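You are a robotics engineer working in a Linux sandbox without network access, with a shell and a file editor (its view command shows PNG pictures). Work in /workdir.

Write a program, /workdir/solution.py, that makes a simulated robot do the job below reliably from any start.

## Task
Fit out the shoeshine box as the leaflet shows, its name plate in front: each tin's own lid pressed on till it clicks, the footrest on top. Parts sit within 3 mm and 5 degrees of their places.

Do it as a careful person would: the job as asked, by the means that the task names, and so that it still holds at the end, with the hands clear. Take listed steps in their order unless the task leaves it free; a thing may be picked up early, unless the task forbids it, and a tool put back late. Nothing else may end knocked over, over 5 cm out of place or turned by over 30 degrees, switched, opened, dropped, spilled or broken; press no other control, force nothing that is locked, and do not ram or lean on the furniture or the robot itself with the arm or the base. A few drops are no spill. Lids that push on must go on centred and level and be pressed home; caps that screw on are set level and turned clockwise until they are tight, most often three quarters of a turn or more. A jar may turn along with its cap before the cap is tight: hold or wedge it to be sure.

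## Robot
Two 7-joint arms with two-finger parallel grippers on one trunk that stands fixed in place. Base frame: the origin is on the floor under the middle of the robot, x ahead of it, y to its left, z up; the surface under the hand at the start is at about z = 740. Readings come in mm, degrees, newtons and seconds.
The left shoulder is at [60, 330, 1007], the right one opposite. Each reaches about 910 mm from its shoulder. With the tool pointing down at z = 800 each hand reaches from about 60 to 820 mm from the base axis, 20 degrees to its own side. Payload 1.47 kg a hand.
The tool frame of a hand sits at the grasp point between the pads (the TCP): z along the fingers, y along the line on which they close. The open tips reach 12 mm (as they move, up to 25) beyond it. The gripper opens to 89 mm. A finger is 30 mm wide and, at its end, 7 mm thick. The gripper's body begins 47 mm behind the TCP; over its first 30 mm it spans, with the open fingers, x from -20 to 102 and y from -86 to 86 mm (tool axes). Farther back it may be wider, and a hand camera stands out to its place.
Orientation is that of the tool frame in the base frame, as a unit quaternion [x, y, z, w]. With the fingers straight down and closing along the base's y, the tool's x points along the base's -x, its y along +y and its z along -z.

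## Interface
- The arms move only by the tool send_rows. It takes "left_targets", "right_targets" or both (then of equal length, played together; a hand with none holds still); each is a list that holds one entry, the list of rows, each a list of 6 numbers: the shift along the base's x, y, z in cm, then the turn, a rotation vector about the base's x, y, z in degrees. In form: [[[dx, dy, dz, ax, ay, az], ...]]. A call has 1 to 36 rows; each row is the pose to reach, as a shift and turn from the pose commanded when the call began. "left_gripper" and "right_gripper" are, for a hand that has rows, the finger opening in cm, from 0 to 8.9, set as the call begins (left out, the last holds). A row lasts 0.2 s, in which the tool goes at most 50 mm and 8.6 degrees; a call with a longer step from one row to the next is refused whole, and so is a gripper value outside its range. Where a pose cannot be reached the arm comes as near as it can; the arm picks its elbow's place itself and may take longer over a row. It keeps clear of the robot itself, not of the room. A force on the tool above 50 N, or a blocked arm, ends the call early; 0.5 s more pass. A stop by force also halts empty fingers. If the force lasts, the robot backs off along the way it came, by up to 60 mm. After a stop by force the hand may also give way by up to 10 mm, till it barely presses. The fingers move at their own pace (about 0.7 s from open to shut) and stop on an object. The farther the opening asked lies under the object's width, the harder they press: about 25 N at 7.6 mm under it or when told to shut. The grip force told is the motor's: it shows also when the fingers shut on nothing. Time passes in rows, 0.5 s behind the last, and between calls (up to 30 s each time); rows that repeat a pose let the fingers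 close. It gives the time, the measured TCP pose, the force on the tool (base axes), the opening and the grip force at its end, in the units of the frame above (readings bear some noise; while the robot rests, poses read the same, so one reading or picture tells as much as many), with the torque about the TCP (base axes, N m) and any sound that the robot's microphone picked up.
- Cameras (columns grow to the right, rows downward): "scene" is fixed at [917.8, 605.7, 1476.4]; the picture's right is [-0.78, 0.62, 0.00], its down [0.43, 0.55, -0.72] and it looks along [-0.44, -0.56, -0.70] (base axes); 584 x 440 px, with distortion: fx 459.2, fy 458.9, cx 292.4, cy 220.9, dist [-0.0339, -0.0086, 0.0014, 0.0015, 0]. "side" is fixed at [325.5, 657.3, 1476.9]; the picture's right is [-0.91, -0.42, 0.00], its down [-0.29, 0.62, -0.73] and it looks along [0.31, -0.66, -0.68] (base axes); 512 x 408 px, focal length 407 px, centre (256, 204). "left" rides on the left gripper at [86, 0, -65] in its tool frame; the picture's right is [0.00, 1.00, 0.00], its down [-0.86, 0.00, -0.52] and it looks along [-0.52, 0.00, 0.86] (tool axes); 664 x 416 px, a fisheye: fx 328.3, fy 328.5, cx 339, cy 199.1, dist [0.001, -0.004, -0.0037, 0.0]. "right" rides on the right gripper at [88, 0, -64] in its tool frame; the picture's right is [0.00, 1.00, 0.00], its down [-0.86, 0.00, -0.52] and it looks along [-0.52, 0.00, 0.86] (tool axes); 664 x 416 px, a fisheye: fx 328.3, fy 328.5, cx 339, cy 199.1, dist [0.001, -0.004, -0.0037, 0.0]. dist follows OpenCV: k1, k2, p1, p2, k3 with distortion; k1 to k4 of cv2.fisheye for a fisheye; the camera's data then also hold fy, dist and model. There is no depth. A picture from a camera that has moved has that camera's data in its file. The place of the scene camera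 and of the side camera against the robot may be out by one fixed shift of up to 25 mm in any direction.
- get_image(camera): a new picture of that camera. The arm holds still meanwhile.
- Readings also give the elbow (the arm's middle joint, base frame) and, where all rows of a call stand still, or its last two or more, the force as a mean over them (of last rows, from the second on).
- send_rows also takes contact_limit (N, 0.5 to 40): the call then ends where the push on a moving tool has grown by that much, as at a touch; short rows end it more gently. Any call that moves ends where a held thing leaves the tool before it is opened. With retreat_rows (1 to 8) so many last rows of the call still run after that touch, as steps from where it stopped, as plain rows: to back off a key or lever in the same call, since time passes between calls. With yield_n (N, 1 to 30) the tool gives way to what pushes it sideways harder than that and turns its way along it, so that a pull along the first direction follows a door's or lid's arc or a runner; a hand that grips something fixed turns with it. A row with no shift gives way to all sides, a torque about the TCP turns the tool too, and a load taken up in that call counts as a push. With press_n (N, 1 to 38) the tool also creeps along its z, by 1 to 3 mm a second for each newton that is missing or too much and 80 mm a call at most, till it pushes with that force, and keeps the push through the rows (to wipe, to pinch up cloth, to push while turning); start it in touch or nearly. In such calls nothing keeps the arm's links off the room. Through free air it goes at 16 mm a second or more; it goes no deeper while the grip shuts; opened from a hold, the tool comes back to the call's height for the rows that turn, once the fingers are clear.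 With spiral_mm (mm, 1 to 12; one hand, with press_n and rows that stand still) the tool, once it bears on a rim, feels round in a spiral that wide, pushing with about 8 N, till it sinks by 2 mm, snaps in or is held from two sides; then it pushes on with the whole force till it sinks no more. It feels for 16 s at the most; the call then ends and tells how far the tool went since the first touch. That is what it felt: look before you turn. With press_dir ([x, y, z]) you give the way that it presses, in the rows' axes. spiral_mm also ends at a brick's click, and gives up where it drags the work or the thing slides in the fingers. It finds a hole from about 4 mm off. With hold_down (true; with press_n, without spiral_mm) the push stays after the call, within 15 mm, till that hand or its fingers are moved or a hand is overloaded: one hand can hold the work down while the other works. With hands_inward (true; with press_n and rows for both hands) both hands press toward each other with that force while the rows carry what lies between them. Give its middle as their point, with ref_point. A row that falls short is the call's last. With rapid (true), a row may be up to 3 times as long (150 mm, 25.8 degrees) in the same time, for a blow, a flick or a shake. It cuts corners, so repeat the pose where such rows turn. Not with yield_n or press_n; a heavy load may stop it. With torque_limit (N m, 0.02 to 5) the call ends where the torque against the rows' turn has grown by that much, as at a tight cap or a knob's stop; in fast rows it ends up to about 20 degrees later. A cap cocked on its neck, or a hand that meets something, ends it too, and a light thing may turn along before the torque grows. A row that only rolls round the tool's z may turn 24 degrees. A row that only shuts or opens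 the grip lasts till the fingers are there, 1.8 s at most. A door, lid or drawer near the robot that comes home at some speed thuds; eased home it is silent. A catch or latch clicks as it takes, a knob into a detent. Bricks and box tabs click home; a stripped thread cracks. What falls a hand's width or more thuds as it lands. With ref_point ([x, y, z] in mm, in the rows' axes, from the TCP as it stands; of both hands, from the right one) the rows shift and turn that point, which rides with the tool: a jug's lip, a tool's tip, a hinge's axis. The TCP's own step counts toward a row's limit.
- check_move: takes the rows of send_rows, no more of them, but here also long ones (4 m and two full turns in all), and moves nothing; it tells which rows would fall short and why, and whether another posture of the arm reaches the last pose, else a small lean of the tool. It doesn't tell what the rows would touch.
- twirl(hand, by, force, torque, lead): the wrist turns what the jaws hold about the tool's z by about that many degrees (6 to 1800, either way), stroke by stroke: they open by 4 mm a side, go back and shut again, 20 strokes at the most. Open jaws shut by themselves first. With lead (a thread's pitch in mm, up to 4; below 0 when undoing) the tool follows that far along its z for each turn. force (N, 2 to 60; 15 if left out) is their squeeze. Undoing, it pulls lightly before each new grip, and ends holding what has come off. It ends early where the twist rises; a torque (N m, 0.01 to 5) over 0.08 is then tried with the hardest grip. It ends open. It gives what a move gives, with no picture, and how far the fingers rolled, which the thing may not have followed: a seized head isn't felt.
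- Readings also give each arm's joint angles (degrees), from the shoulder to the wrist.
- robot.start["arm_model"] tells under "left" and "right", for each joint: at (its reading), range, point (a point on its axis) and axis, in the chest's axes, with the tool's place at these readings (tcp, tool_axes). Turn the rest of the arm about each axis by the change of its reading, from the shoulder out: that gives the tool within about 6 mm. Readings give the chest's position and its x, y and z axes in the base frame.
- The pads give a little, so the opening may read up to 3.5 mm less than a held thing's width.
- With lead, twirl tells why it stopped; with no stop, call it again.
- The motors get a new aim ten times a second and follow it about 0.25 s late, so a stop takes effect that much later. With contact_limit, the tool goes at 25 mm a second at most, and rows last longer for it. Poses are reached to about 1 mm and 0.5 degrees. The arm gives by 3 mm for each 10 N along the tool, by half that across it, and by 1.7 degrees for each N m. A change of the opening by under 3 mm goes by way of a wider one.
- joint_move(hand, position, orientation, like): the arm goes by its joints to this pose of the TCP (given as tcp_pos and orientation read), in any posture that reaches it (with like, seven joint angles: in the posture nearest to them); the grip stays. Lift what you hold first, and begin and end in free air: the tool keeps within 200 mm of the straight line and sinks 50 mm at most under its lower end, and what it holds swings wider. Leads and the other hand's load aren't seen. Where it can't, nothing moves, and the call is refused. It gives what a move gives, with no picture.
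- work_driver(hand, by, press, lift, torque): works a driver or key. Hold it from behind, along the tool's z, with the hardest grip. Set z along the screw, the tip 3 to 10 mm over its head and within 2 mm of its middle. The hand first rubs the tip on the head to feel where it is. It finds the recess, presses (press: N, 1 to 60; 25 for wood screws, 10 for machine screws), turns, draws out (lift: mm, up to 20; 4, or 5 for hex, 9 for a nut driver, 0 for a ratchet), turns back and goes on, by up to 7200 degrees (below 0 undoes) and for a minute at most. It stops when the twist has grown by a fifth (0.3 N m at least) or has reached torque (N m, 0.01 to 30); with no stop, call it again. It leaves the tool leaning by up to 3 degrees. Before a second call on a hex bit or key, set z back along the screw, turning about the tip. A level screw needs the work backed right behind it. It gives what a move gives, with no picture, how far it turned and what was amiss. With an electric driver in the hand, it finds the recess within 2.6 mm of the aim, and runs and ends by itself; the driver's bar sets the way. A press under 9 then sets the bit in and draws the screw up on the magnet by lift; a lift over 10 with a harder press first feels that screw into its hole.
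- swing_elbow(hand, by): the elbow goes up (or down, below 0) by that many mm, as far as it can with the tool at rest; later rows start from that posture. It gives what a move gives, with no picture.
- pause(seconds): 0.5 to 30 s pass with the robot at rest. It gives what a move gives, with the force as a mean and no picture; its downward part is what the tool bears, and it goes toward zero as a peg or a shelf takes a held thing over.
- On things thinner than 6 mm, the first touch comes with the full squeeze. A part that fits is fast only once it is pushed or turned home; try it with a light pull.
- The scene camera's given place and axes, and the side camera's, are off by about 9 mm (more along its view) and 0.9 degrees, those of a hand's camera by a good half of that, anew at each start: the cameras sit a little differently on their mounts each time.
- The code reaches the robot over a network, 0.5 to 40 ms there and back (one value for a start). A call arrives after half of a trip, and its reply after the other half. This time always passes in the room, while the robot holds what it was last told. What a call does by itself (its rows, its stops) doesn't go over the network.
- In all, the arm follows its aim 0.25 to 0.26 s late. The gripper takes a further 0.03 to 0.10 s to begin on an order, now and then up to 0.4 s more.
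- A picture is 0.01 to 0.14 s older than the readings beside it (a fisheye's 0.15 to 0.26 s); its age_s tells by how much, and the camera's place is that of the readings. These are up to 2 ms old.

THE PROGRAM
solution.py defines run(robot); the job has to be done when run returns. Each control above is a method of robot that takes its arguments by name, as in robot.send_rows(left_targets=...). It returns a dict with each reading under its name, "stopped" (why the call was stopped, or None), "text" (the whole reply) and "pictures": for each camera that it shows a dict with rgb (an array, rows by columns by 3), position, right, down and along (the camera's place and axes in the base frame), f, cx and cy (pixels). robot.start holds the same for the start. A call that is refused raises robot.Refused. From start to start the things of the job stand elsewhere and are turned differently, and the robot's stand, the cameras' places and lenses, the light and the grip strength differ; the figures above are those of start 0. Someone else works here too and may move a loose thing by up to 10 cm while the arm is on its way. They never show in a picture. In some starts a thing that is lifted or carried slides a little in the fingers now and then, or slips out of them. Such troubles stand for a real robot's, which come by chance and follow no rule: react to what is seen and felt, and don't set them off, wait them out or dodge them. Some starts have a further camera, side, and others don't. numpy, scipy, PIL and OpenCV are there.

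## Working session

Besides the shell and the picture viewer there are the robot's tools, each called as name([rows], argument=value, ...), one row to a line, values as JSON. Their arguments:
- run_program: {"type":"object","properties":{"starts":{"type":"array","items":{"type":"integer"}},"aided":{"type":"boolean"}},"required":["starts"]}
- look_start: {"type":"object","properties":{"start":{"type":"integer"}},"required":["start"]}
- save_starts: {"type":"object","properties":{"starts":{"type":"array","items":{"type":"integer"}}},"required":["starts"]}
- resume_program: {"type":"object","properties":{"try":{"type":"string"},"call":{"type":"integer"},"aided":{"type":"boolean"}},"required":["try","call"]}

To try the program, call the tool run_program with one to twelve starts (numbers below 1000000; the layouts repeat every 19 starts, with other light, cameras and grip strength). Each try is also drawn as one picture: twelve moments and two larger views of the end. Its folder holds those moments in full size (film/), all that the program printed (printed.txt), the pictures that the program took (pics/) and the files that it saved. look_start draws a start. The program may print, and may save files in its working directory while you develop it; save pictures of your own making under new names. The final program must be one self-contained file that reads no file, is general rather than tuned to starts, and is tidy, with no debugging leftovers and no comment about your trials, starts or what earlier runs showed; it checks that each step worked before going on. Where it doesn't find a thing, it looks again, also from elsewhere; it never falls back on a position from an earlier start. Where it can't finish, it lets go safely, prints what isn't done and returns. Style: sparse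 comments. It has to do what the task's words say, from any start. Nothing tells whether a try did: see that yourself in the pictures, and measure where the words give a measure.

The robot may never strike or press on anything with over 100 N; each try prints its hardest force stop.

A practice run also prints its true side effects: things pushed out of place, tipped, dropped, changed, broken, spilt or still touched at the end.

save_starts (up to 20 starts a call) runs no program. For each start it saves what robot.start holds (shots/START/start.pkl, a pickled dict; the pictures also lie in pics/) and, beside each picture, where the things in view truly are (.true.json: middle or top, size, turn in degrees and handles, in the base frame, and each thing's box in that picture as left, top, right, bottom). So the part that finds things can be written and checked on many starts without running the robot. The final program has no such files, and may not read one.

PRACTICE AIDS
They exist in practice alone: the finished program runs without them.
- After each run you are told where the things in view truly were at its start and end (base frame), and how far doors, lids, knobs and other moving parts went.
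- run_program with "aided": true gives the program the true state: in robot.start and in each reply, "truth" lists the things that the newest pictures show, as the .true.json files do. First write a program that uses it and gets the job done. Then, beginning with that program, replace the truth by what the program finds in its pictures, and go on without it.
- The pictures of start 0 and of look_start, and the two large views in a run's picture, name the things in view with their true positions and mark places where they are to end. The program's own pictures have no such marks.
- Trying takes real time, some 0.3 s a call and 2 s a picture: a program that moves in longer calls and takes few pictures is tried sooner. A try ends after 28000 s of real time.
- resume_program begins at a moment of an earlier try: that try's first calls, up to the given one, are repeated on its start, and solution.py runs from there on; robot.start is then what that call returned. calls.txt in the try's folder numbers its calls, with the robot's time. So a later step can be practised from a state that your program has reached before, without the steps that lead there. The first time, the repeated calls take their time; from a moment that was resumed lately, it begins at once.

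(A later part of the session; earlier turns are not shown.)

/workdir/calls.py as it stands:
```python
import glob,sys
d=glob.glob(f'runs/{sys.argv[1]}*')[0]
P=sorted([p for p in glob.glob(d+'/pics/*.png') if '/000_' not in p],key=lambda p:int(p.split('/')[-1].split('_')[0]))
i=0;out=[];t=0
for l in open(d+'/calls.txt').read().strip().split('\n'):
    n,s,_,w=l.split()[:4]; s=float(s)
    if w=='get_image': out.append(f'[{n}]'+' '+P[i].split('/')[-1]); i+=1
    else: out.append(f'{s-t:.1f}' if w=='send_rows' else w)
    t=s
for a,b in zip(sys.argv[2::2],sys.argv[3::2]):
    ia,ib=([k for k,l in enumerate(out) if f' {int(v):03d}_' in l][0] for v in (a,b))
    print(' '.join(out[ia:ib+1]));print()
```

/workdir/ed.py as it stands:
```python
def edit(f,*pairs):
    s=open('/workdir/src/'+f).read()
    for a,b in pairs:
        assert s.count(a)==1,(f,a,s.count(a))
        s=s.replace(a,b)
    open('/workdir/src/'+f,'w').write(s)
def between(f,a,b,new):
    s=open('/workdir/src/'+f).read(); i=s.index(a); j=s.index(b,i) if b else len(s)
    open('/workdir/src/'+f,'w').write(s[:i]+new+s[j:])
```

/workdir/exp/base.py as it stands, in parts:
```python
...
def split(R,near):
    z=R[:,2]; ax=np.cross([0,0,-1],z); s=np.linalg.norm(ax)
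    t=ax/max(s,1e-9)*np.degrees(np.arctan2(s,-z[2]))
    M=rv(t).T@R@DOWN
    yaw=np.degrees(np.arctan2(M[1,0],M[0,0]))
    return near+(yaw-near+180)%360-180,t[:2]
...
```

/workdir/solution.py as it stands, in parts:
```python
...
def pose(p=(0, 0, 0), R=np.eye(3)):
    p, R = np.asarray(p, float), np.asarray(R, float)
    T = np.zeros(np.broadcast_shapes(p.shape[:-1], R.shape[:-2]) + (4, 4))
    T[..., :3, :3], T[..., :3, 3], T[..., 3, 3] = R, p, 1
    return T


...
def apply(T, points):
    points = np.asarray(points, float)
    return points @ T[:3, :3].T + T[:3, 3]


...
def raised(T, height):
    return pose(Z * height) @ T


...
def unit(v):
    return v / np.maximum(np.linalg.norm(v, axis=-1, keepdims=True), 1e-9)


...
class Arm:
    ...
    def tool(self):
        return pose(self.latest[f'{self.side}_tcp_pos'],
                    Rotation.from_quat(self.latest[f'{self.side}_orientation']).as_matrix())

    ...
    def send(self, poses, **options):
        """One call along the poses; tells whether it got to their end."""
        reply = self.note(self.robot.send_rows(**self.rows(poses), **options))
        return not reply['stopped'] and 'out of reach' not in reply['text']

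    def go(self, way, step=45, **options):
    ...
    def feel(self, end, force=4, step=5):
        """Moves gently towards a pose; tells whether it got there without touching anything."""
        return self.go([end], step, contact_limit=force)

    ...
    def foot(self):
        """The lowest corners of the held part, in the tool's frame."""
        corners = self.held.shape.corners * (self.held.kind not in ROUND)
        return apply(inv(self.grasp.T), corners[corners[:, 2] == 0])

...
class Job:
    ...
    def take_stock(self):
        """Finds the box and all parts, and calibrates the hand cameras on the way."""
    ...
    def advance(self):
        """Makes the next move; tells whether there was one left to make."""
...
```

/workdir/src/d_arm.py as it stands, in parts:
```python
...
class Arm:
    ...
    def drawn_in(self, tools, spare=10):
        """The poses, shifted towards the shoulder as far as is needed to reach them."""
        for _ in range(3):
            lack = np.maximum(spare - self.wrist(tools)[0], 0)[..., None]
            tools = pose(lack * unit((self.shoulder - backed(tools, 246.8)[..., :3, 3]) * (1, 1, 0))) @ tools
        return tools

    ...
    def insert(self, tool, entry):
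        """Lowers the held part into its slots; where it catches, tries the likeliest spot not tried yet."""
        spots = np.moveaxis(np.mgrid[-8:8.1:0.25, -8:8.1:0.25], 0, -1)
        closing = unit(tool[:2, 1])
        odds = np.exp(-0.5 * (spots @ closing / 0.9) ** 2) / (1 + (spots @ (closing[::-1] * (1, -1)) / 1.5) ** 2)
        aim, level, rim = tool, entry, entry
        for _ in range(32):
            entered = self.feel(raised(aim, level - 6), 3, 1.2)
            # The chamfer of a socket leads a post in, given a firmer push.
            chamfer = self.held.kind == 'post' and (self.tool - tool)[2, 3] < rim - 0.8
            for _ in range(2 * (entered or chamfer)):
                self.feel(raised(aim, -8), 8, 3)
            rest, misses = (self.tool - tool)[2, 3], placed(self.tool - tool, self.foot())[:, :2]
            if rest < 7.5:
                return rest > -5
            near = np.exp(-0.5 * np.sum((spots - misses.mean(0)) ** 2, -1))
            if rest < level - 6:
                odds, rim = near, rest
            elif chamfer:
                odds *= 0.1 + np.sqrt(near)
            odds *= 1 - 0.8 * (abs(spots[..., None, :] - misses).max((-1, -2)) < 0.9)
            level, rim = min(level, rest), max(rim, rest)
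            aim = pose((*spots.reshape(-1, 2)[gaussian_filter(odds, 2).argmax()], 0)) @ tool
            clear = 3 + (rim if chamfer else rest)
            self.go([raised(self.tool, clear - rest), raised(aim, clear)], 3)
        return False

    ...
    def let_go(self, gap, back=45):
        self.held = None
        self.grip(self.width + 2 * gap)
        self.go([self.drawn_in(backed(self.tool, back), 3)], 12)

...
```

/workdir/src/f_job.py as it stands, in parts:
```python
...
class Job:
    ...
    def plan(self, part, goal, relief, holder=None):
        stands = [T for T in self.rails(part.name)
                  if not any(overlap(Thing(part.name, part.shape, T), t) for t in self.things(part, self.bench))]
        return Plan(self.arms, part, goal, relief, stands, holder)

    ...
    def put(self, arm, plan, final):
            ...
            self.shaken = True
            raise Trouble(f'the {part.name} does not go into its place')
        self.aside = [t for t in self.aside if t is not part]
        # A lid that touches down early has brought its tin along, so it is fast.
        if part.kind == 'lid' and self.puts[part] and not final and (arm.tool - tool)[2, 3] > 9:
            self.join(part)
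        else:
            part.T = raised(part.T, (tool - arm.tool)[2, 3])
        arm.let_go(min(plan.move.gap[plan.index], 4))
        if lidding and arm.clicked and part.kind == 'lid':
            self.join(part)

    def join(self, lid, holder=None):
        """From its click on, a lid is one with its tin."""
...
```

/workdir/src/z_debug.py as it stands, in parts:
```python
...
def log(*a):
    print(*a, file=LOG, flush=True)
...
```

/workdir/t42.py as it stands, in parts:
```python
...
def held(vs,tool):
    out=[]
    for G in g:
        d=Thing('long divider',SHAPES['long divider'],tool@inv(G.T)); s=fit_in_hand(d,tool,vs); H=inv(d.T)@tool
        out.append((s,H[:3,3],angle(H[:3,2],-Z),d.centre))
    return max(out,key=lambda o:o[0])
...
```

View /workdir/v/a.png

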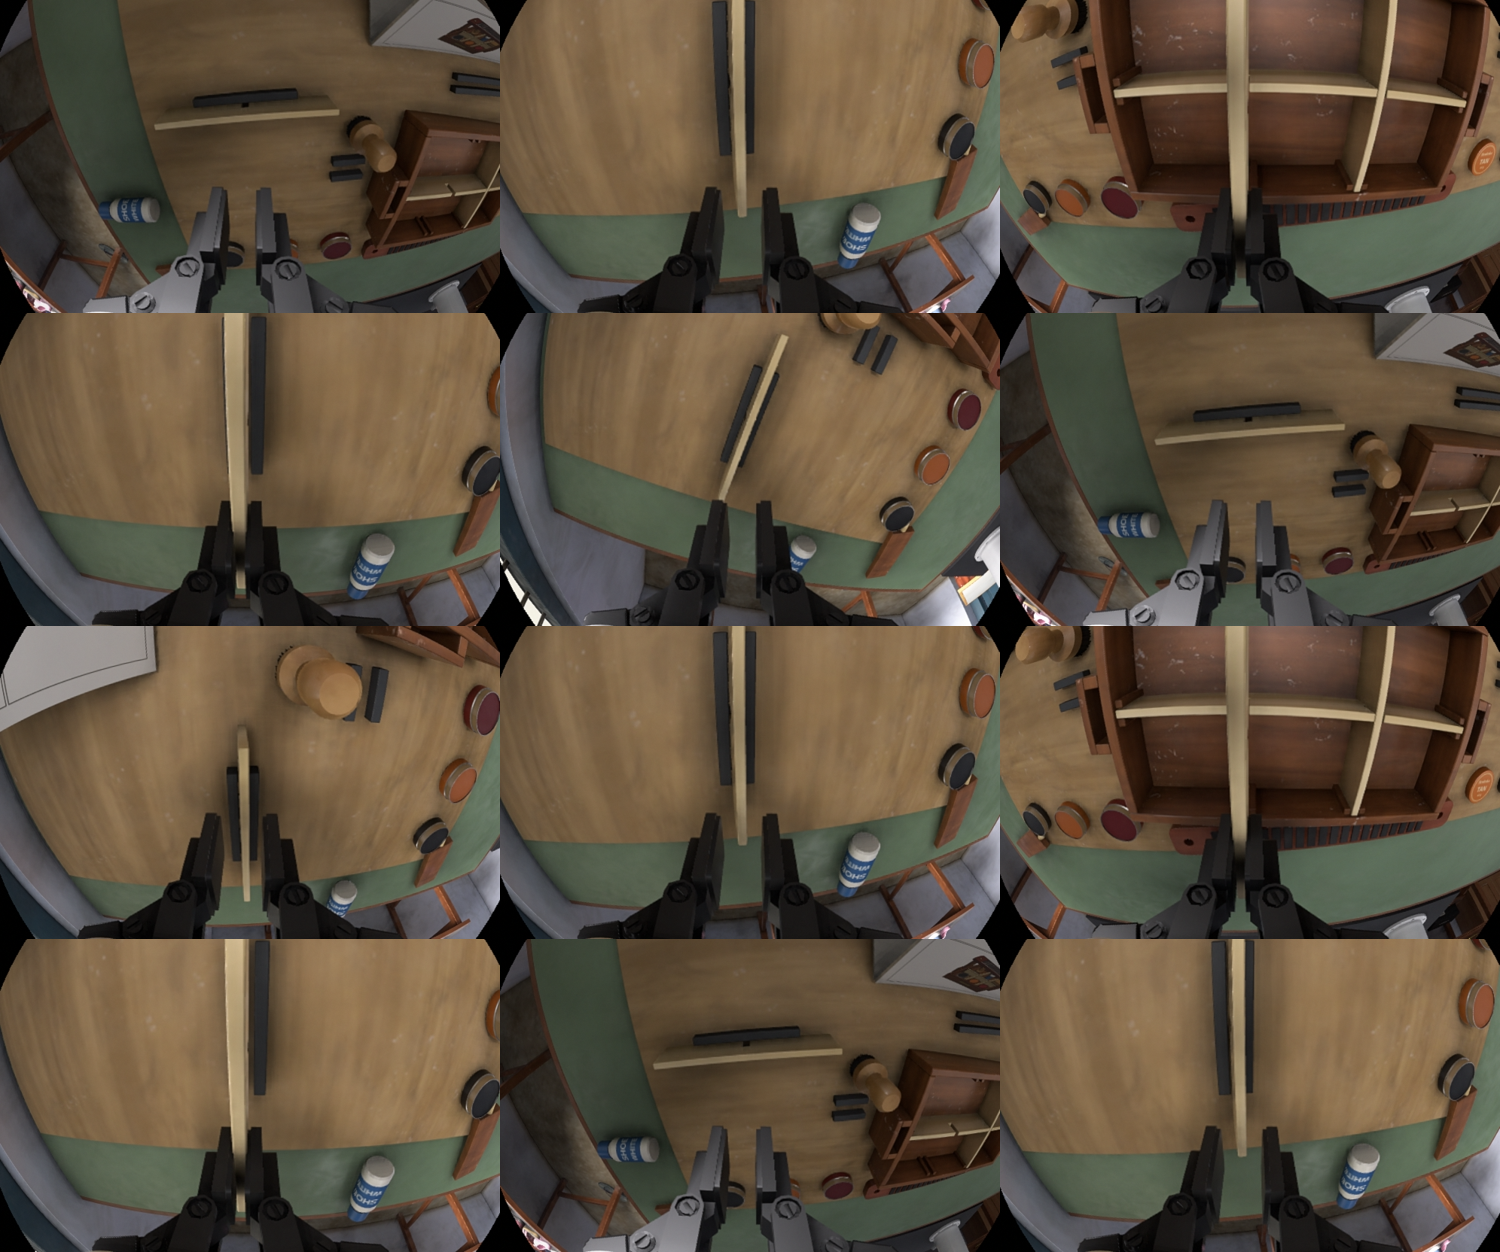

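```bash
cd /workdir; cat src/z_debug.py build.sh; cat exp/posts2.py | head -70; ls runs/035_start125; grep -h -m3 -i "grip" runs/035_start12*/log.txt | head
```

```text
# ======== practice-only logging
import pickle, time, traceback
np.set_printoptions(precision=1, suppress=True, linewidth=220)
LOG = open('log.txt', 'w'); META = []; PATH = []; TRUTH = []; STATE = {'calls': 0}; T0 = time.time()
def log(*a):
    print(*a, file=LOG, flush=True)
def kind_of(n):
    for k, v in (('lid', None), ('tin', None), ('post', 'post'), ('brush', 'brush'), ('bottle', 'bottle'), ('dauber', 'dauber'), ('box', 'box')):
        if k in n and (k != 'tin' or n.endswith('tin')): return v or n.split()[1] + ' ' + k
    return n
def err(t, T=None):
    T = t.T if T is None else T
    if T is None: return 'lost'
    c = apply(T, t.shape.centre if 'closed' not in t.name else Z * 18); L = [u for u in TRUTH if kind_of(u['name']) == (t.name if 'closed' not in t.name else t.name[7:-3] + 'lid') and u['centre'][1] > -790]
    if not L: return f'at {c}'
    u = min(L, key=lambda u: np.linalg.norm(c - u['centre']))
    s = f"err {c - u['centre']} tilt {angle(T[:3, 2], Z):.1f}/{u['tilt']}"
    if t.kind not in ROUND and u['tilt'] < 10: s += ' yaw %.1f' % (wrap(2 * (heading(T[:3, 0]) - u['yaw'] - 90 * (t.kind != 'post'))) / 2)
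    return s
def extra(r):
    return [l[:200] for l in r['text'].split('\n') if l.strip() and not any(k in l for k in ('clock', 'tcp_pos', 'orientation', 'ft_force', '_moment', 'gripper_width', 'grip_force', 'joint angles', '_elbow', 'chest', 'joints allow', 'mean force', 'hardest press', 'as much as was asked'))]
class Spy:
    def __init__(s, robot): s.r = robot; s.start = robot.start; s.Refused = robot.Refused; TRUTH[:] = robot.start.get('truth') or []
    def __getattr__(s, name):
        def call(**kw):
            STATE['calls'] += 1; r = getattr(s.r, name)(**kw)
            for h in ('left', 'right'):
                if h + '_elbow' in r: PATH.append((STATE['calls'], h, *r[h + '_joint angles'], *r[h + '_elbow'], *r[h + '_tcp_pos']))
            if 'snap' in r['text']: log('   snap in', name, STATE['calls'])
            if name == 'get_image':
                if r.get('truth') is not None:
                    names = {u['name'] for u in r['truth']}
                    TRUTH[:] = r['truth'] + [u for u in TRUTH if u['name'] not in names]
            elif name == 'check_move':
                if 'short' in r['text'] or STATE.setdefault('cm', 0) < 1: log('   check_move', repr(r['text'][:500])); STATE['cm'] = 1
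            elif [l for l in extra(r) if 'heard: snap' not in l]:
                h = kw.get('hand') or ('left' if 'left_targets' in kw else 'right')
                log('   !', STATE['calls'], h, np.array(r[h + '_tcp_pos']), 'J', np.round(r[h + '_joint angles']), extra(r))
            return r
        return call
def trace(cls, name, after, before=None):
    old = getattr(cls, name) if cls else globals()[name]
    def new(*a, **k):
        b = before(*a, **k) if before else None
        r = old(*a, **k); after(r, b, *a, **k); return r
    setattr(cls, name, new) if cls else globals().__setitem__(name, new)
def _photo(v, b, arm):
    job = STATE['job']
    META.append(dict(side=arm.side, tool=arm.tool, width=arm.width, mount=arm.mount, call=STATE['calls'], truth=list(TRUTH), held=arm.held and arm.held.name,
                     things=[(t.name, t.T) for t in (job.bench, job.box, *job.seats)], cam={k: x for k, x in v.picture.items() if k != 'rgb'}))
trace(Arm, 'photo', _photo)
trace(Job, '__init__', lambda r, b, job, robot: STATE.update(job=job))
trace(None, 'calibrate', lambda r, b, box, views: log('calibrate %.2f' % r, box.T[:3, 3], err(box), [a.mount for a in STATE['job'].arms]))
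trace(None, 'identify', lambda r, b, missing, *a, **k: [log('  found' if t in r else '  MISSING', t.name, *(('%.2f' % SCORES.get(t.T.tobytes(), -1), t.centre.round(), err(t)) if t in r else ())) for t in missing])
SCORES = {}
trace(None, 'belief', lambda r, b, t, v, sup: (SCORES.update({t.T.tobytes(): r}), STATE.update(belief='belief %.2f support %.2f' % (r, sup))))
trace(None, 'fit', lambda r, b, t, *a, **k: STATE.update(fits=STATE.get('fits', [])[-3:] + [(r, t, t.T)]))
trace(Job, 'attend', lambda *a, **k: None, lambda job, part: log(f'== {part.name}{" ASIDE" * (part in job.aside)} pic {len(META)} call {STATE["calls"]} t {time.time() - T0:.0f}'))
trace(Job, 'review', lambda r, b, job: log(' reviewed; struck', [t.name for t in b - job.fitted]), lambda job: (log('== review pic', len(META), 'call', STATE['calls']), set(job.fitted))[1])
trace(Job, 'confirm', lambda r, b, job, part, views, *a: log(' confirm', r, STATE['belief'], err(part)))
trace(Job, 'still_there', lambda r, b, job, part, views: log('  still_there', part.name, r, STATE['belief'], err(part)), lambda *a: STATE.update(belief='unseen'))
trace(Job, 'box_in', lambda r, b, job, views: log('  box %d views %.2f' % (len(views), r[1]), 'moved', (r[0].T - job.box.T)[:2, 3], err(r[0])))
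trace(Job, 'check_seat', lambda r, b, job, part, views, lim=0: log(' seat', part.name, r, 'support %.2f %.2f' % (max(f[0] for f in STATE['fits'][-4 if part.kind == 'divider' else -2:-1]), STATE['fits'][-1][0]), 'off', np.array(offset(part, job.goal(part))), err(part)))
def _hold(r, b, job, arm, views):
    f = STATE['fits'][-1]
    log('  hold', 'prior', err(arm.held, b), *(('| fit %.2f' % f[0], err(arm.held, f[2]), 'taken' if arm.held.T is not b else '') if f[1].name == arm.held.name else ()), 'pic', len(META) - 1)
trace(Job, 'check_hold', _hold, lambda job, arm, views: (STATE.update(fits=[(0, job.box, None)]), arm.held.T)[1])
def _plan(plan, b, job, part, goal):
    if not plan: return log(' NO PLAN')
    a, gap = plan.pose_at(plan.start); n = plan.next_pose()
    log(' plan', plan.arm.side, 'cost %.1f' % plan.cost, 'w', plan.grasp.width, 'gap', gap, 'at', plan.grasp.T[:3, 3], 'tilt %.0f>%.0f' % (angle(a[:3, 2], -Z), angle(n[:3, 2], -Z)), 'az %.0f' % heading(n[:3, 0]), 'wrist', np.round(plan.arm.wrist(a)), np.round(plan.arm.wrist(n)), 'goal' if plan.move.T is goal else type(plan.move).__name__)
trace(Job, 'plan_pick', _plan)
def J(arm): return np.round(arm.latest[arm.side + '_joint angles'])
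trace(Job, 'close_on', lambda r, b, job, arm, part, tool, g: log('  gripped %.1f' % arm.width, 'hover support %.2f' % b, 'call', STATE['calls']), lambda *a: STATE['fits'][-1][0])
trace(Arm, 'insert', lambda r, b, arm, tool, entry: log('  inserted', r, (arm.tool - tool)[:3, 3], 'calls', STATE['calls'] - b, 'from call', b), lambda *a: STATE['calls'])
trace(Arm, 'set_down', lambda r, b, arm, tool: log('  set_down', r, (arm.tool - tool)[:3, 3], 'calls', STATE['calls'] - b), lambda *a: STATE['calls'])
trace(Arm, 'push', lambda r, b, arm, tool, f: log('  pushed', r, (arm.tool - tool)[:3, 3], 'calls', STATE['calls'] - b), lambda *a: STATE['calls'])
trace(Job, 'press', lambda r, b, job, part: log('  PRESS', part.name, r))
trace(Job, 'lose', lambda r, b, job, part: log(' LOST', part.name, 'last fit %.2f' % STATE['fits'][-1][0], 'pic', len(META) - 1, 'call', STATE['calls']))
trace(Job, 'easiest', lambda r, b, job, tools, cost: log('  easiest', r[0] and (r[0].side, 'cost %.1f' % cost[r[1]], 'tilt %.0f' % angle(tools[r[1], :3, 2], -Z), tools[r[1], :3, 3]), 'of', np.isfinite(cost).sum()))
trace(Job, 'lift_clear', lambda r, b, job, part: log('  LIFTCLEAR', part.name, r))
trace(Job, 'drag_clear', lambda r, b, job, part: log('  DRAG', part.name, r))
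trace(None, 'way_out', lambda r, b, *a: log('  DRAG by', r))
trace(Job, 'uncover', lambda r, b, job, *a: r and log('  UNCOVER', job.aside[0].name))
trace(Job, 'hand_over', lambda r, b, job, *a: log('  handed over', *[J(a) for a in job.arms]))
_init = Trouble.__init__
Trouble.__init__ = lambda s, *a: (log(' TROUBLE', *a, 'call', STATE['calls'], 'pic', len(META) - 1), _init(s, *a))[1]
def _guard(name):
    old = getattr(Job, name)
    def new(job):
        try: old(job)
        except Exception: log(traceback.format_exc()); raise
    setattr(Job, name, new)
_guard('do'); _guard('finish')
_run = run
def run(robot):
    try:
        _run(Spy(robot))
    except Exception:
        log(traceback.format_exc()); print(traceback.format_exc()[-1500:])
    finally:
        log('end t %.0f cpu %.0f calls %d pics %d' % (time.time() - T0, time.process_time(), STATE['calls'], len(META))); pickle.dump(META, open('meta.pkl', 'wb')); pickle.dump(PATH, open('path.pkl', 'wb'))
#!/bin/bash
# build.sh [final]: concatenates src into solution.py (with the logging layer unless final)
cd /workdir; cat src/[a-y]_*.py > solution.py; [ "$1" = final ] || cat src/z_debug.py $EXTRA >> solution.py; python3 -m py_compile solution.py && wc -l solution.py


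# ======== experiment: old and new insertion from random offsets
def old_insert(self, tool, entry):
    """Lowers the held part into its slots; where it catches, tries the likeliest spot not tried yet."""
    spots = np.moveaxis(np.mgrid[-8:8.1:0.25, -8:8.1:0.25], 0, -1)
    closing = unit(tool[:2, 1])
    odds = np.exp(-0.5 * (spots @ closing / 0.9) ** 2) / (1 + (spots @ (closing[::-1] * (1, -1)) / 1.5) ** 2)
    aim, level = tool, entry
    for _ in range(32):
        if self.feel(raised(aim, level - 6), 3, 1.2):
            for _ in range(2):
                self.feel(raised(aim, -8), 8, 3)
        rest, misses = (self.tool - tool)[2, 3], placed(self.tool - tool, self.foot())[:, :2]
        if rest < 7.5:
            return rest > -5
        if rest < level - 6:
            odds = np.exp(-0.5 * np.sum((spots - misses.mean(0)) ** 2, -1))
        odds *= 1 - 0.8 * (abs(spots[..., None, :] - misses).max((-1, -2)) < 0.9)
        level = min(level, rest)
        aim = pose((*spots.reshape(-1, 2)[gaussian_filter(odds, 2).argmax()], 0)) @ tool
        self.go([raised(self.tool, 2.5), raised(aim, rest + 2.5)], 3)
    return False


_insert = Arm.insert; RNG = np.random.default_rng(5)
def insert(self, tool, entry):
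    if self.held.kind != 'post' or STATE.get(self.held): return _insert(self, tool, entry)
    job = STATE['job']; part = self.held; STATE[part] = 1
    for trial in range(12):
        self.reach(raised(tool, entry + 7), 0.6, self.foot())
        view = self.photo(); box, support = job.box_in([view])
        d = RNG.normal(size=2) * (0.6, 2.0)
        aim = pose((*d, 0)) @ tool
        self.reach(raised(aim, entry + 7), 0.6, self.foot())
        c = STATE['calls']; old = trial % 4 == 3
        ok = (old_insert if old else _insert)(self, aim, entry)
        log('TRIAL', 'old' if old else 'new', d, ok, STATE['calls'] - c, (self.tool - tool)[:3, 3], err(part, raised(part.T, entry + 7 - (self.tool - tool)[2, 3]))[-16:])
        if ok: tool = pose((self.tool - tool)[:3, 3] * (1, 1, 0)) @ tool
        self.feel(raised(self.tool, entry + 7 - (self.tool - tool)[2, 3]), 15, 4)
    return _insert(self, tool, entry)
Arm.insert = insert
def do(self):
    self.take_stock()
    self.fitted = {t for t in self.seats if t.kind != 'post'}; self.reviewed = {'post', 'end'}; self.review = lambda: setattr(self, 'shaken', False)
    while self.advance(): pass
Job.do = do
calls.txt
film
film.png
log.txt
meta.pkl
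path.pkl
pics
printed.txt
solution.py
  gripped 6.1 hover support 0.76 call 70
  gripped 6.0 hover support 0.69 call 109
  gripped 5.9 hover support 0.76 call 142
  gripped 6.4 hover support 0.73 call 69
  gripped 6.0 hover support 0.73 call 101
  gripped 6.2 hover support 0.83 call 135
  gripped 6.3 hover support 0.74 call 71
  gripped 5.9 hover support 0.76 call 107
  gripped 6.3 hover support 0.73 call 143
  gripped 6.5 hover support 0.75 call 67
```

```bash
cd /workdir && cat > exp/pivot.py <<'E'


# ======== experiment: how easily does a divider swing in the fingers
def fm(arm): return 'F ' + np.array2string(np.array(arm.latest[arm.side + '_ft_force']), precision=1) + ' M ' + np.array2string(np.array(arm.latest[arm.side + '_moment']), precision=2)
def hard(arm): return [l[:90] for l in arm.latest['text'].split('\n') if 'hardest' in l]
_insert = Arm.insert
def insert(self, tool, entry):
    if entry != 40: return _insert(self, tool, entry)
    part = self.held
    log('EXP', part.name, self.side, 'grip', self.latest[self.side + '_grip_force'], 'foot', self.foot()[:, 0], fm(self))
    for limit in (0.5, 0.8, 1.1):
        oks = []
        for _ in range(3):
            self.go([raised(tool, entry + 20)], 5); oks.append(self.feel(raised(tool, entry + 6), limit, 1.2))
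        log('EXP free', limit, oks)
    feet = apply(tool, self.foot()) - tool[:3, 3]; far = unit(feet[np.linalg.norm(feet, axis=1).argmax()] @ part.T[:3, 1] * part.T[:3, 1])
    for limit, step in ((1.0, 0.6), (1.0, 1.2), (1.5, 0.6), (3, 1.2)):
        for side in (1, -1):
            aim = pose(4 * side * far) @ tool
            for k in range(3):
                self.go([raised(aim, entry + 8)], 4)
                ok = self.feel(raised(aim, entry - 6), limit, step)
                log('EXP peck', limit, step, 'far' if side > 0 else 'near', ok, 'rest %.1f' % (self.tool - tool)[2, 3], fm(self), hard(self))
                self.go([raised(aim, entry + 8)], 4)
    aim = pose(4 * far) @ tool
    self.go([raised(aim, entry + 8)], 4); self.feel(raised(aim, entry - 20), 1, 0.6); base = self.tool
    for k in range(1, 7):
        self.send([raised(base, -k)] * 3); log('EXP slow', k, 'z %.1f' % (self.tool - base)[2, 3], fm(self))
    self.go([raised(tool, entry + 20)], 4)
    STATE['job'].done.append(part)
    return False
Arm.insert = insert
def do(self):
    self.take_stock(); self.done = []
    self.reviewed = {'post', 'end'}; self.review = lambda: setattr(self, 'shaken', False)
    self.fitted = {t for t in self.seats if t.kind != 'divider'} | {list(self.seats)[1]}
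    while len(self.done) < 2 and self.advance():
        if not any(a.held for a in self.arms): self.fitted |= set(self.done)
Job.do = do
Job.finish = lambda self: None
E
EXTRA=exp/pivot.py ./build.sh
```

```text
2172 solution.py
```

run_program(starts=[139,123], aided=true)

```text
start 139: the program ran to its end; ended at 547 s after 316 calls; force stops 0; side effects: sb cross0 is still touched; picture: runs/038_start139/film.png
truly, at the start (base frame, mm): long divider middle [751.0, -67.0, 769.0], turned -90.0 degrees; short divider middle [731.0, 268.0, 769.0], turned -90.0 degrees; footrest post middle [444.0, 393.0, 754.0], turned 23.0 degrees; short divider middle [731.0, -402.0, 769.0], turned -90.0 degrees; footrest post middle [646.0, -503.0, 755.0], turned 10.0 degrees; footrest middle [471.0, -67.0, 757.0], turned -90.0 degrees; small black polish tin middle [501.0, 318.0, 759.0], turned -90.0 degrees; small tan polish tin middle [501.0, 236.0, 759.0], turned -90.0 degrees; small oxblood polish tin middle [501.0, 154.0, 759.0], turned -90.0 degrees; wax dauber middle [693.0, 146.0, 783.0], turned -169.0 degrees; shoe white bottle middle [597.0, 451.0, 757.0], turned -178.0 degrees; small buffing brush middle [476.0, -547.0, 766.0], turned -64.0 degrees; small black polish lid middle [501.0, -370.0, 754.0], turned -90.0 degrees; small tan polish lid middle [501.0, -288.0, 754.0], turned -90.0 degrees; small oxblood polish lid middle [501.0, -452.0, 754.0], turned -90.0 degrees; shoeshine box middle [616.0, -67.0, 774.0], turned -90.0 degrees
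truly, at the end (base frame, mm): long divider middle [752.0, -67.0, 769.0], turned -90.0 degrees; short divider middle [615.0, -21.0, 845.0], turned 0.0 degrees; footrest post middle [444.0, 394.0, 754.0], turned 23.0 degrees; short divider middle [731.0, -402.0, 769.0], turned -90.0 degrees; footrest post middle [646.0, -503.0, 755.0], turned 10.0 degrees; footrest middle [471.0, -67.0, 757.0], turned -90.0 degrees; small black polish tin middle [501.0, 318.0, 759.0], turned -90.0 degrees; small tan polish tin middle [501.0, 236.0, 759.0], turned -90.0 degrees; small oxblood polish tin middle [501.0, 154.0, 759.0], turned -90.0 degrees; wax dauber middle [693.0, 146.0, 783.0], turned -169.0 degrees; shoe white bottle middle [597.0, 451.0, 757.0], turned -178.0 degrees; small buffing brush middle [476.0, -547.0, 766.0], turned -64.0 degrees; small black polish lid middle [501.0, -370.0, 754.0], turned -90.0 degrees; small tan polish lid middle [501.0, -288.0, 754.0], turned -90.0 degrees; small oxblood polish lid middle [501.0, -452.0, 754.0], turned -90.0 degrees; shoeshine box middle [616.0, -67.0, 774.0], turned -90.0 degrees
the long divider does not go into its place
the short divider does not go into its place
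Not done: short divider

start 123: the program ran to its end; ended at 656 s after 365 calls; force stops 0; side effects: sb cross0 is still touched; picture: runs/038_start123/film.png
truly, at the start (base frame, mm): long divider middle [801.0, 33.0, 769.0], turned -90.0 degrees; short divider middle [781.0, 368.0, 769.0], turned -90.0 degrees; footrest post middle [670.0, 485.0, 755.0], turned -16.0 degrees; short divider middle [781.0, -302.0, 769.0], turned -90.0 degrees; footrest post middle [625.0, -341.0, 755.0], turned 165.0 degrees; footrest middle [521.0, 33.0, 757.0], turned -90.0 degrees; small black polish tin middle [551.0, 418.0, 759.0], turned -90.0 degrees; small tan polish tin middle [551.0, 336.0, 759.0], turned -90.0 degrees; small oxblood polish tin middle [551.0, 254.0, 759.0], turned -90.0 degrees; wax dauber middle [452.0, 155.0, 774.0], turned -21.0 degrees; shoe white bottle middle [556.0, 527.0, 786.0], turned 125.0 degrees; small buffing brush middle [721.0, -279.0, 770.0], turned 60.0 degrees; small black polish lid middle [551.0, -270.0, 754.0], turned -90.0 degrees; small tan polish lid middle [551.0, -188.0, 754.0], turned -90.0 degrees; small oxblood polish lid middle [557.0, -436.0, 750.0], turned 61.0 degrees; shoeshine box middle [666.0, 33.0, 774.0], turned -90.0 degrees
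truly, at the end (base frame, mm): long divider middle [346.0, 376.0, 743.0], turned 60.0 degrees; short divider middle [665.0, 78.0, 844.0], turned 180.0 degrees; footrest post middle [670.0, 485.0, 755.0], turned -16.0 degrees; short divider middle [781.0, -302.0, 769.0], turned -90.0 degrees; footrest post middle [625.0, -341.0, 755.0], turned 165.0 degrees; footrest middle [521.0, 33.0, 757.0], turned -90.0 degrees; small black polish tin middle [551.0, 418.0, 759.0], turned -90.0 degrees; small tan polish tin middle [551.0, 336.0, 759.0], turned -90.0 degrees; small oxblood polish tin middle [551.0, 254.0, 759.0], turned -90.0 degrees; wax dauber middle [452.0, 155.0, 774.0], turned -21.0 degrees; shoe white bottle middle [556.0, 527.0, 786.0], turned 125.0 degrees; small buffing brush middle [721.0, -279.0, 770.0], turned 60.0 degrees; small black polish lid middle [551.0, -270.0, 754.0], turned -90.0 degrees; small tan polish lid middle [551.0, -188.0, 754.0], turned -90.0 degrees; small oxblood polish lid middle [557.0, -436.0, 750.0], turned 61.0 degrees; shoeshine box middle [666.0, 33.0, 774.0], turned -90.0 degrees
the long divider does not go into its place
the short divider does not go into its place
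Not done: short divider
```

```bash
cd /workdir; for d in runs/038_*; do echo $d; grep -E "EXP|plan|TROUBLE" $d/log.txt | cut -c1-170; done
```

```text
runs/038_start123
 plan left cost 3.3 w 6 gap 7.0 at [ 0.  70.9 52.6] tilt 26>24 az 90 wrist [ 10.  59. -87.  26.] [106.  49. -81.  32.] goal
EXP long divider left grip 27.4 foot [  77.    77.  -162.7 -162.7] F [ 0.1 -0.1 -0.1] M [ 0.02  0.01 -0.02]
EXP free 0.5 [True, True, True]
EXP free 0.8 [True, True, True]
EXP free 1.1 [True, True, True]
EXP peck 1.0 0.6 far False rest 40.2 F [ 0.2 -0.9  0.3] M [-0.18 -0.02  0.04] []
EXP peck 1.0 0.6 far False rest 40.6 F [ 0.1 -0.5  0.2] M [-0.17 -0.02 -0.05] []
EXP peck 1.0 0.6 far False rest 40.3 F [0.2 0.4 0.8] M [-0.1  -0.02  0.03] []
EXP peck 1.0 0.6 near False rest 41.2 F [ 0.2  0.1 -0.3] M [ 0.02 -0.01 -0.02] []
EXP peck 1.0 0.6 near False rest 41.2 F [-0.6 -0.5  0.1] M [ 0.05 -0.01  0.02] []
EXP peck 1.0 0.6 near False rest 40.9 F [ 0.3 -1.   0.6] M [0.05 0.03 0.02] []
EXP peck 1.0 1.2 far False rest 41.3 F [-0.6  0.  -0.4] M [-0.01  0.02 -0.01] []
EXP peck 1.0 1.2 far False rest 41.0 F [-0.7 -0.8  0.9] M [-0.2   0.02 -0.03] []
EXP peck 1.0 1.2 far False rest 40.3 F [-0.4  0.5  1.3] M [-0.13 -0.01  0.01] []
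EXP peck 1.0 1.2 near False rest 41.6 F [-0.2 -0.8 -0.2] M [ 0.01 -0.02 -0.04] []
EXP peck 1.0 1.2 near False rest 41.5 F [-0.2 -0.1  0.2] M [ 0.05 -0.01 -0.03] []
EXP peck 1.0 1.2 near False rest 41.3 F [-1.2  0.1  0.7] M [ 0.06 -0.01 -0.02] []
EXP peck 1.5 0.6 far False rest 40.8 F [0.1 0.6 0.4] M [-0.16 -0.01 -0.03] []
EXP peck 1.5 0.6 far False rest 40.4 F [-0.6  0.3  0.9] M [-0.2  -0.02  0.  ] []
EXP peck 1.5 0.6 far False rest 40.4 F [-0.3  0.6  0.8] M [-0.2  -0.01 -0.06] []
EXP peck 1.5 0.6 near False rest 41.2 F [0.5 0.2 0. ] M [ 0.02 -0.02  0.05] []
EXP peck 1.5 0.6 near False rest 41.2 F [0.1 0.1 0.8] M [0.06 0.03 0.01] []
EXP peck 1.5 0.6 near False rest 41.3 F [ 0.6 -0.2  0.7] M [0.05 0.   0.  ] []
EXP peck 3 1.2 far True rest 34.8 F [-0.7  0.9  1.2] M [-0.35 -0.01 -0.02] []
EXP peck 3 1.2 far True rest 34.4 F [-0.4  0.4  1.2] M [-0.2   0.   -0.01] []
EXP peck 3 1.2 far True rest 34.3 F [-0.4 -0.2  1.1] M [-0.32 -0.01 -0.01] []
EXP peck 3 1.2 near False rest 42.6 F [-1.3 -0.8  1.1] M [0.04 0.01 0.01] []
EXP peck 3 1.2 near False rest 42.1 F [0.6 0.  0.2] M [ 0.04 -0.02  0.02] []
EXP peck 3 1.2 near False rest 42.8 F [-1.4 -0.5  0.5] M [0.08 0.01 0.02] []
EXP slow 1 z -0.8 F [ 0.9 -0.2  1.2] M [-0.18  0.01  0.  ]
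EXP slow 2 z -2.2 F [ 0.4 -0.6  0.5] M [-0.34  0.01  0.07]
EXP slow 3 z -2.6 F [-0.3 -0.1  2.2] M [-0.36  0.04 -0.08]
EXP slow 4 z -4.2 F [-0.5  0.9  0.9] M [-0.27  0.03  0.05]
EXP slow 5 z -4.9 F [-0.4  0.2  0.6] M [-0.14 -0.01  0.01]
EXP slow 6 z -5.9 F [-0.7 -0.1  0.1] M [-0.18  0.01 -0.05]
 TROUBLE the long divider does not go into its place call 179 pic 26
 plan left cost 1.1 w 6 gap 7.0 at [ 0.  30.  48.7] tilt 5>0 az 0 wrist [ 23.  61. -84.   1.] [ 39.  63. -22.   0.] goal
EXP short divider left grip 27.0 foot [ -33.9  -33.9 -112.6 -112.6   51.8   51.8  -26.9  -26.9] F [-0.1 -0.6  0. ] M [ 0.03 -0.01  0.01]
EXP free 0.5 [True, True, True]
EXP free 0.8 [True, True, True]
EXP free 1.1 [True, True, True]
EXP peck 1.0 0.6 far False rest 40.8 F [ 0.1 -0.5  0.1] M [ 0.    0.   -0.02] []
EXP peck 1.0 0.6 far False rest 41.9 F [ 0.2  0.1 -0.8] M [0.   0.01 0.01] []
EXP peck 1.0 0.6 far False rest 40.8 F [ 0.5  0.  -0.1] M [-0.01  0.07 -0.02] []
EXP peck 1.0 0.6 near False rest 42.2 F [-0.4 -0.1 -0.3] M [0.01 0.   0.02] []
EXP peck 1.0 0.6 near False rest 41.8 F [ 0.8 -0.5 -0.8] M [ 0.   -0.03  0.04] []
EXP peck 1.0 0.6 near False rest 42.4 F [-0.3  1.   0.4] M [ 0.   -0.01  0.01] []
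EXP peck 1.0 1.2 far False rest 41.6 F [-1.1  0.4 -0.3] M [ 0.04  0.06 -0.03] []
EXP peck 1.0 1.2 far False rest 40.7 F [ 0.8 -0.7 -0.6] M [-0.01  0.04  0.03] []
EXP peck 1.0 1.2 far False rest 40.6 F [-0.1 -0.2  0.8] M [-0.02 -0.01 -0.02] []
EXP peck 1.0 1.2 near False rest 41.7 F [ 0.9  0.2 -0.1] M [ 0.03  0.   -0.01] []
EXP peck 1.0 1.2 near False rest 42.3 F [-0.8 -0.4 -0.1] M [ 0.03  0.   -0.01] []
EXP peck 1.0 1.2 near False rest 41.8 F [ 0.7 -0.4 -0.5] M [ 0.02 -0.05 -0.02] []
EXP peck 1.5 0.6 far False rest 40.3 F [-0.2 -0.2  0.6] M [ 0.    0.1  -0.03] []
EXP peck 1.5 0.6 far False rest 41.2 F [0.4 0.8 0.4] M [-0.02  0.09  0.01] []
EXP peck 1.5 0.6 far False rest 41.3 F [-0.1 -0.6 -0.2] M [ 0.    0.11 -0.02] []
EXP peck 1.5 0.6 near False rest 42.4 F [-0.6  0.1  0.8] M [ 0.03  0.   -0.02] []
EXP peck 1.5 0.6 near False rest 42.1 F [ 0.2 -0.6 -0.4] M [ 0.   -0.01  0.02] []
EXP peck 1.5 0.6 near False rest 42.1 F [-1.6  0.2  0.8] M [-0.01  0.01 -0.01] []
EXP peck 3 1.2 far False rest 40.2 F [-0.2 -0.8  1.9] M [ 0.01  0.16 -0.02] []
EXP peck 3 1.2 far False rest 40.0 F [-0.1  0.6  0.1] M [0.   0.01 0.01] []
EXP peck 3 1.2 far False rest 39.6 F [0.  0.2 1.1] M [0.   0.18 0.  ] []
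EXP peck 3 1.2 near False rest 42.0 F [ 0.  -0.4  0.9] M [ 0.01 -0.08  0.01] []
EXP peck 3 1.2 near False rest 42.0 F [ 0.4 -0.3  0.4] M [-0.02 -0.06 -0.01] []
EXP peck 3 1.2 near False rest 42.2 F [-0.4 -0.6  0.4] M [ 0.01 -0.02  0.  ] []
EXP slow 1 z -0.3 F [1.1 0.8 1.8] M [ 0.02  0.11 -0.02]
EXP slow 2 z -1.1 F [-0.4 -0.3  2.7] M [ 0.    0.37 -0.01]
EXP slow 3 z -2.8 F [0.7 1.1 2.7] M [ 0.03  0.35 -0.01]
EXP slow 4 z -4.3 F [2.  0.  2.6] M [ 0.    0.37 -0.01]
EXP slow 5 z -5.3 F [0.4 0.6 3. ] M [ 0.02  0.34 -0.01]
EXP slow 6 z -5.3 F [0.5 0.2 2.6] M [ 0.    0.27 -0.01]
 TROUBLE the short divider does not go into its place call 365 pic 40
runs/038_start139
 plan right cost 0.6 w 6 gap 7.0 at [ 0.  71.  51.3] tilt 12>12 az 90 wrist [ 19.  66. -84.  13.] [150.  44. -88.  17.] goal
EXP long divider right grip 26.8 foot [-69.1 -69.1 187.6 187.6] F [-0.1 -1.  -0.4] M [-0.03  0.    0.  ]
EXP free 0.5 [True, True, True]
EXP free 0.8 [True, True, True]
EXP free 1.1 [True, True, True]
EXP peck 1.0 0.6 far False rest 39.6 F [0.2 0.5 0.1] M [ 0.18  0.02 -0.02] []
EXP peck 1.0 0.6 far False rest 40.5 F [0.  0.7 0.8] M [0.12 0.03 0.02] []
EXP peck 1.0 0.6 far False rest 39.4 F [-0.3 -0.9  1.1] M [ 0.11  0.   -0.01] []
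EXP peck 1.0 0.6 near False rest 42.0 F [0.3 0.2 0.8] M [-0.07  0.01  0.04] []
EXP peck 1.0 0.6 near False rest 42.0 F [-0.3  0.  -0.6] M [-0.05  0.01  0.  ] []
EXP peck 1.0 0.6 near False rest 41.8 F [ 0.8 -0.1 -0.8] M [-0.08  0.01  0.02] []
EXP peck 1.0 1.2 far False rest 41.8 F [ 0.1 -0.5 -0.7] M [-0.01 -0.03  0.03] []
EXP peck 1.0 1.2 far False rest 40.3 F [0.4 0.6 0.2] M [ 0.    0.   -0.01] []
EXP peck 1.0 1.2 far False rest 40.1 F [-0.2  0.6 -0.1] M [ 0.04 -0.01  0.04] []
EXP peck 1.0 1.2 near False rest 42.2 F [0.1 0.  0.8] M [-0.08 -0.06  0.02] []
EXP peck 1.0 1.2 near False rest 42.0 F [ 0.  -0.1  0.4] M [-0.09 -0.01  0.  ] []
EXP peck 1.0 1.2 near False rest 42.2 F [0.6 0.  0.2] M [-0.08  0.05 -0.02] []
EXP peck 1.5 0.6 far False rest 39.9 F [0.  1.1 0.4] M [0.21 0.01 0.01] []
EXP peck 1.5 0.6 far False rest 39.7 F [0.8 1.1 0. ] M [0.11 0.01 0.04] []
EXP peck 1.5 0.6 far False rest 40.0 F [-0.5  0.6  0.2] M [ 0.12 -0.01  0.  ] []
EXP peck 1.5 0.6 near False rest 42.2 F [ 0.8 -0.4  0.1] M [-0.07  0.02  0.01] []
EXP peck 1.5 0.6 near False rest 42.0 F [-0.8  0.3 -0.7] M [-0.05 -0.03  0.05] []
EXP peck 1.5 0.6 near False rest 42.1 F [-0.2 -0.1  0.8] M [-0.04 -0.01  0.05] []
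EXP peck 3 1.2 far True rest 34.5 F [ 0.3 -1.1  1.3] M [ 0.31 -0.01 -0.07] []
EXP peck 3 1.2 far True rest 33.7 F [-0.5 -0.4 -0.1] M [ 0.06 -0.05  0.  ] []
EXP peck 3 1.2 far True rest 34.2 F [-0.2  0.6 -0.3] M [ 0.02  0.01 -0.02] []
EXP peck 3 1.2 near False rest 43.8 F [ 0.  -0.6  0.6] M [-0.14  0.03  0.01] []
EXP peck 3 1.2 near False rest 43.9 F [-0.3  0.3  1.1] M [-0.12  0.    0.  ] []
EXP peck 3 1.2 near False rest 43.8 F [-0.7  0.7  1.3] M [-0.13  0.   -0.02] []
EXP slow 1 z -0.8 F [-0.4 -0.2  1.3] M [ 0.11  0.   -0.01]
EXP slow 2 z -2.1 F [-0.7  0.8  1.5] M [0.32 0.02 0.11]
EXP slow 3 z -2.9 F [0.7 1.4 0.4] M [0.34 0.   0.12]
EXP slow 4 z -3.9 F [-0.4  0.   1. ] M [0.34 0.05 0.14]
EXP slow 5 z -5.5 F [-1.1 -1.1  0.5] M [0.29 0.02 0.04]
EXP slow 6 z -5.7 F [-0.2  0.2  0.9] M [ 0.24  0.03 -0.02]
 TROUBLE the long divider does not go into its place call 178 pic 26
 plan left cost 0.6 w 6 gap 7.0 at [ 0.  30.  48.7] tilt 0>0 az 0 wrist [47. 60. 82.  0.] [ 40.  63. -31.   0.] goal
EXP short divider left grip 27.3 foot [ -34.3  -34.3 -113.  -113.    51.4   51.4  -27.3  -27.3] F [ 0.5  0.4 -0.5] M [ 0.03  0.01 -0.01]
EXP free 0.5 [True, True, True]
EXP free 0.8 [True, True, True]
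EXP free 1.1 [True, True, True]
EXP peck 1.0 0.6 far False rest 42.2 F [0.8 0.3 0. ] M [ 0.    0.04 -0.01] []
EXP peck 1.0 0.6 far False rest 42.7 F [-0.1  0.2 -0.2] M [0.   0.03 0.03] []
EXP peck 1.0 0.6 far False rest 41.8 F [ 0.1  0.8 -0.3] M [-0.02  0.05  0.02] []
EXP peck 1.0 0.6 near False rest 41.6 F [-0.2  0.2  0.9] M [-0.01 -0.03  0.  ] []
EXP peck 1.0 0.6 near False rest 41.5 F [-0.4 -0.3  0.5] M [ 0.01 -0.03  0.02] []
EXP peck 1.0 0.6 near False rest 41.8 F [0.7 0.  0.4] M [ 0.01 -0.03 -0.01] []
EXP peck 1.0 1.2 far False rest 42.2 F [ 0.6 -0.2  0.3] M [ 0.    0.11 -0.02] []
EXP peck 1.0 1.2 far False rest 41.0 F [-0.3 -0.2 -0.6] M [-0.01  0.03  0.04] []
EXP peck 1.0 1.2 far False rest 41.7 F [ 0.2  0.4 -0.1] M [0.01 0.09 0.02] []
EXP peck 1.0 1.2 near False rest 41.5 F [-0.5  0.   0.7] M [ 0.01 -0.04 -0.01] []
EXP peck 1.0 1.2 near False rest 42.1 F [-0.4  1.3 -0.4] M [ 0.01 -0.04 -0.02] []
EXP peck 1.0 1.2 near False rest 41.6 F [-0.1  0.   0.3] M [ 0.   -0.04 -0.01] []
EXP peck 1.5 0.6 far False rest 42.7 F [0.  0.6 0.6] M [-0.01  0.06 -0.01] []
EXP peck 1.5 0.6 far False rest 42.1 F [-0.3 -0.2 -0.4] M [ 0.02 -0.02 -0.05] []
EXP peck 1.5 0.6 far False rest 41.6 F [0.6 0.4 0.6] M [0.01 0.   0.01] []
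EXP peck 1.5 0.6 near False rest 41.8 F [ 0.6  0.6 -0.5] M [ 0.02 -0.05  0.03] []
EXP peck 1.5 0.6 near False rest 41.6 F [ 0.  -0.2  0. ] M [-0.01 -0.02 -0.04] []
EXP peck 1.5 0.6 near False rest 41.8 F [ 0.1 -0.4 -0.7] M [ 0.   -0.03  0.02] []
EXP peck 3 1.2 far False rest 41.0 F [-0.5  0.7  0.3] M [ 0.    0.05 -0.01] []
EXP peck 3 1.2 far False rest 40.1 F [-0.1 -0.9  0.9] M [0.02 0.13 0.  ] []
EXP peck 3 1.2 far False rest 38.9 F [-0.5  0.  -0.9] M [-0.02 -0.02  0.  ] []
EXP peck 3 1.2 near False rest 42.4 F [-0.2 -0.7  0.8] M [ 0.01 -0.02  0.02] []
EXP peck 3 1.2 near False rest 42.4 F [0.3 0.  0.1] M [ 0.01 -0.09  0.03] []
EXP peck 3 1.2 near False rest 42.3 F [ 0.2 -0.1  0.2] M [ 0.   -0.06  0.02] []
EXP slow 1 z -0.4 F [ 0.4 -1.5  1.2] M [-0.04  0.16  0.1 ]
EXP slow 2 z -0.7 F [ 0.4 -0.2  3.5] M [ 0.02  0.3  -0.01]
EXP slow 3 z -3.6 F [0.6 1.2 3.8] M [ 0.01  0.22 -0.02]
EXP slow 4 z -4.1 F [0.1 0.7 1.5] M [0.01 0.22 0.02]
EXP slow 5 z -5.8 F [-1.2 -1.6  2.5] M [-0.03  0.27  0.08]
EXP slow 6 z -5.8 F [-0.7  0.5  3.2] M [-0.01  0.31 -0.01]
 TROUBLE the short divider does not go into its place call 316 pic 32
```

```bash
cd /workdir && cp -r src src_036 && cat > e1.py <<'E'
from ed import *
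edit('d_arm.py',
("""            entered = self.feel(raised(aim, level - 6), 3, 1.2)
""",
"""            # A divider that catches at one end swings in the fingers unless the touch is very light.
            light = self.held.kind == 'divider' and level > entry - 8
            entered = self.feel(raised(aim, entry - 8 if light else level - 6), 1.2 if light else 3, 1.2)
"""))
edit('f_job.py',
("""        arm.let_go(min(plan.move.gap[plan.index], 4))
""",
"""        arm.let_go(min(plan.move.gap[plan.index], 4))
        if final and part.kind == 'divider':
            arm.go([arm.drawn_in(raised(arm.tool, entry), 4)], 20)
"""))
E
python3 e1.py && cat > exp/dividers.py <<'E'


# ======== experiment: divider insertions from random offsets
_insert = Arm.insert; _feel = Arm.feel; RNG = np.random.default_rng(); RESTS = []
def feel(self, end, force=4, step=5):
    r = _feel(self, end, force, step); RESTS.append((force, self.tool[2, 3])); return r
Arm.feel = feel
def insert(self, tool, entry):
    if entry != 40 or STATE.get(self.held): return _insert(self, tool, entry)
    job = STATE['job']; part = self.held; STATE[part] = 1
    for trial in range(4):
        d = RNG.normal(size=2) * (0.5, 1.3) * (trial > 0)
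        aim = pose(part.T[:3, :2] @ d * (1, 1, 0)) @ tool
        if trial:
            self.feel(raised(self.tool, entry + 7 - (self.tool - tool)[2, 3]), 15, 6)
            self.go([raised(aim, entry + 7)], 3)
        RESTS.clear(); ok = _insert(self, aim, entry)
        log('TRIAL', part.name, 'lever %.0f' % abs(self.foot()[:, 0]).max(), d, ok, ' '.join({1.2: '', 3: 't', 8: 'P'}[f] + '%.0f' % (z - tool[2, 3]) for f, z in RESTS))
        if not ok: break
        tool = pose((self.tool - tool)[:3, 3] * (1, 1, 0)) @ tool
    return ok
Arm.insert = insert
def do(self):
    self.take_stock()
    self.fitted = {t for t in self.seats if t.kind != 'divider'}; self.reviewed = {'post', 'end'}; self.review = lambda: setattr(self, 'shaken', False)
    while STATE['calls'] < 420 and self.advance(): pass
Job.do = do
E
EXTRA=exp/dividers.py ./build.sh
```

```text
2163 solution.py
```

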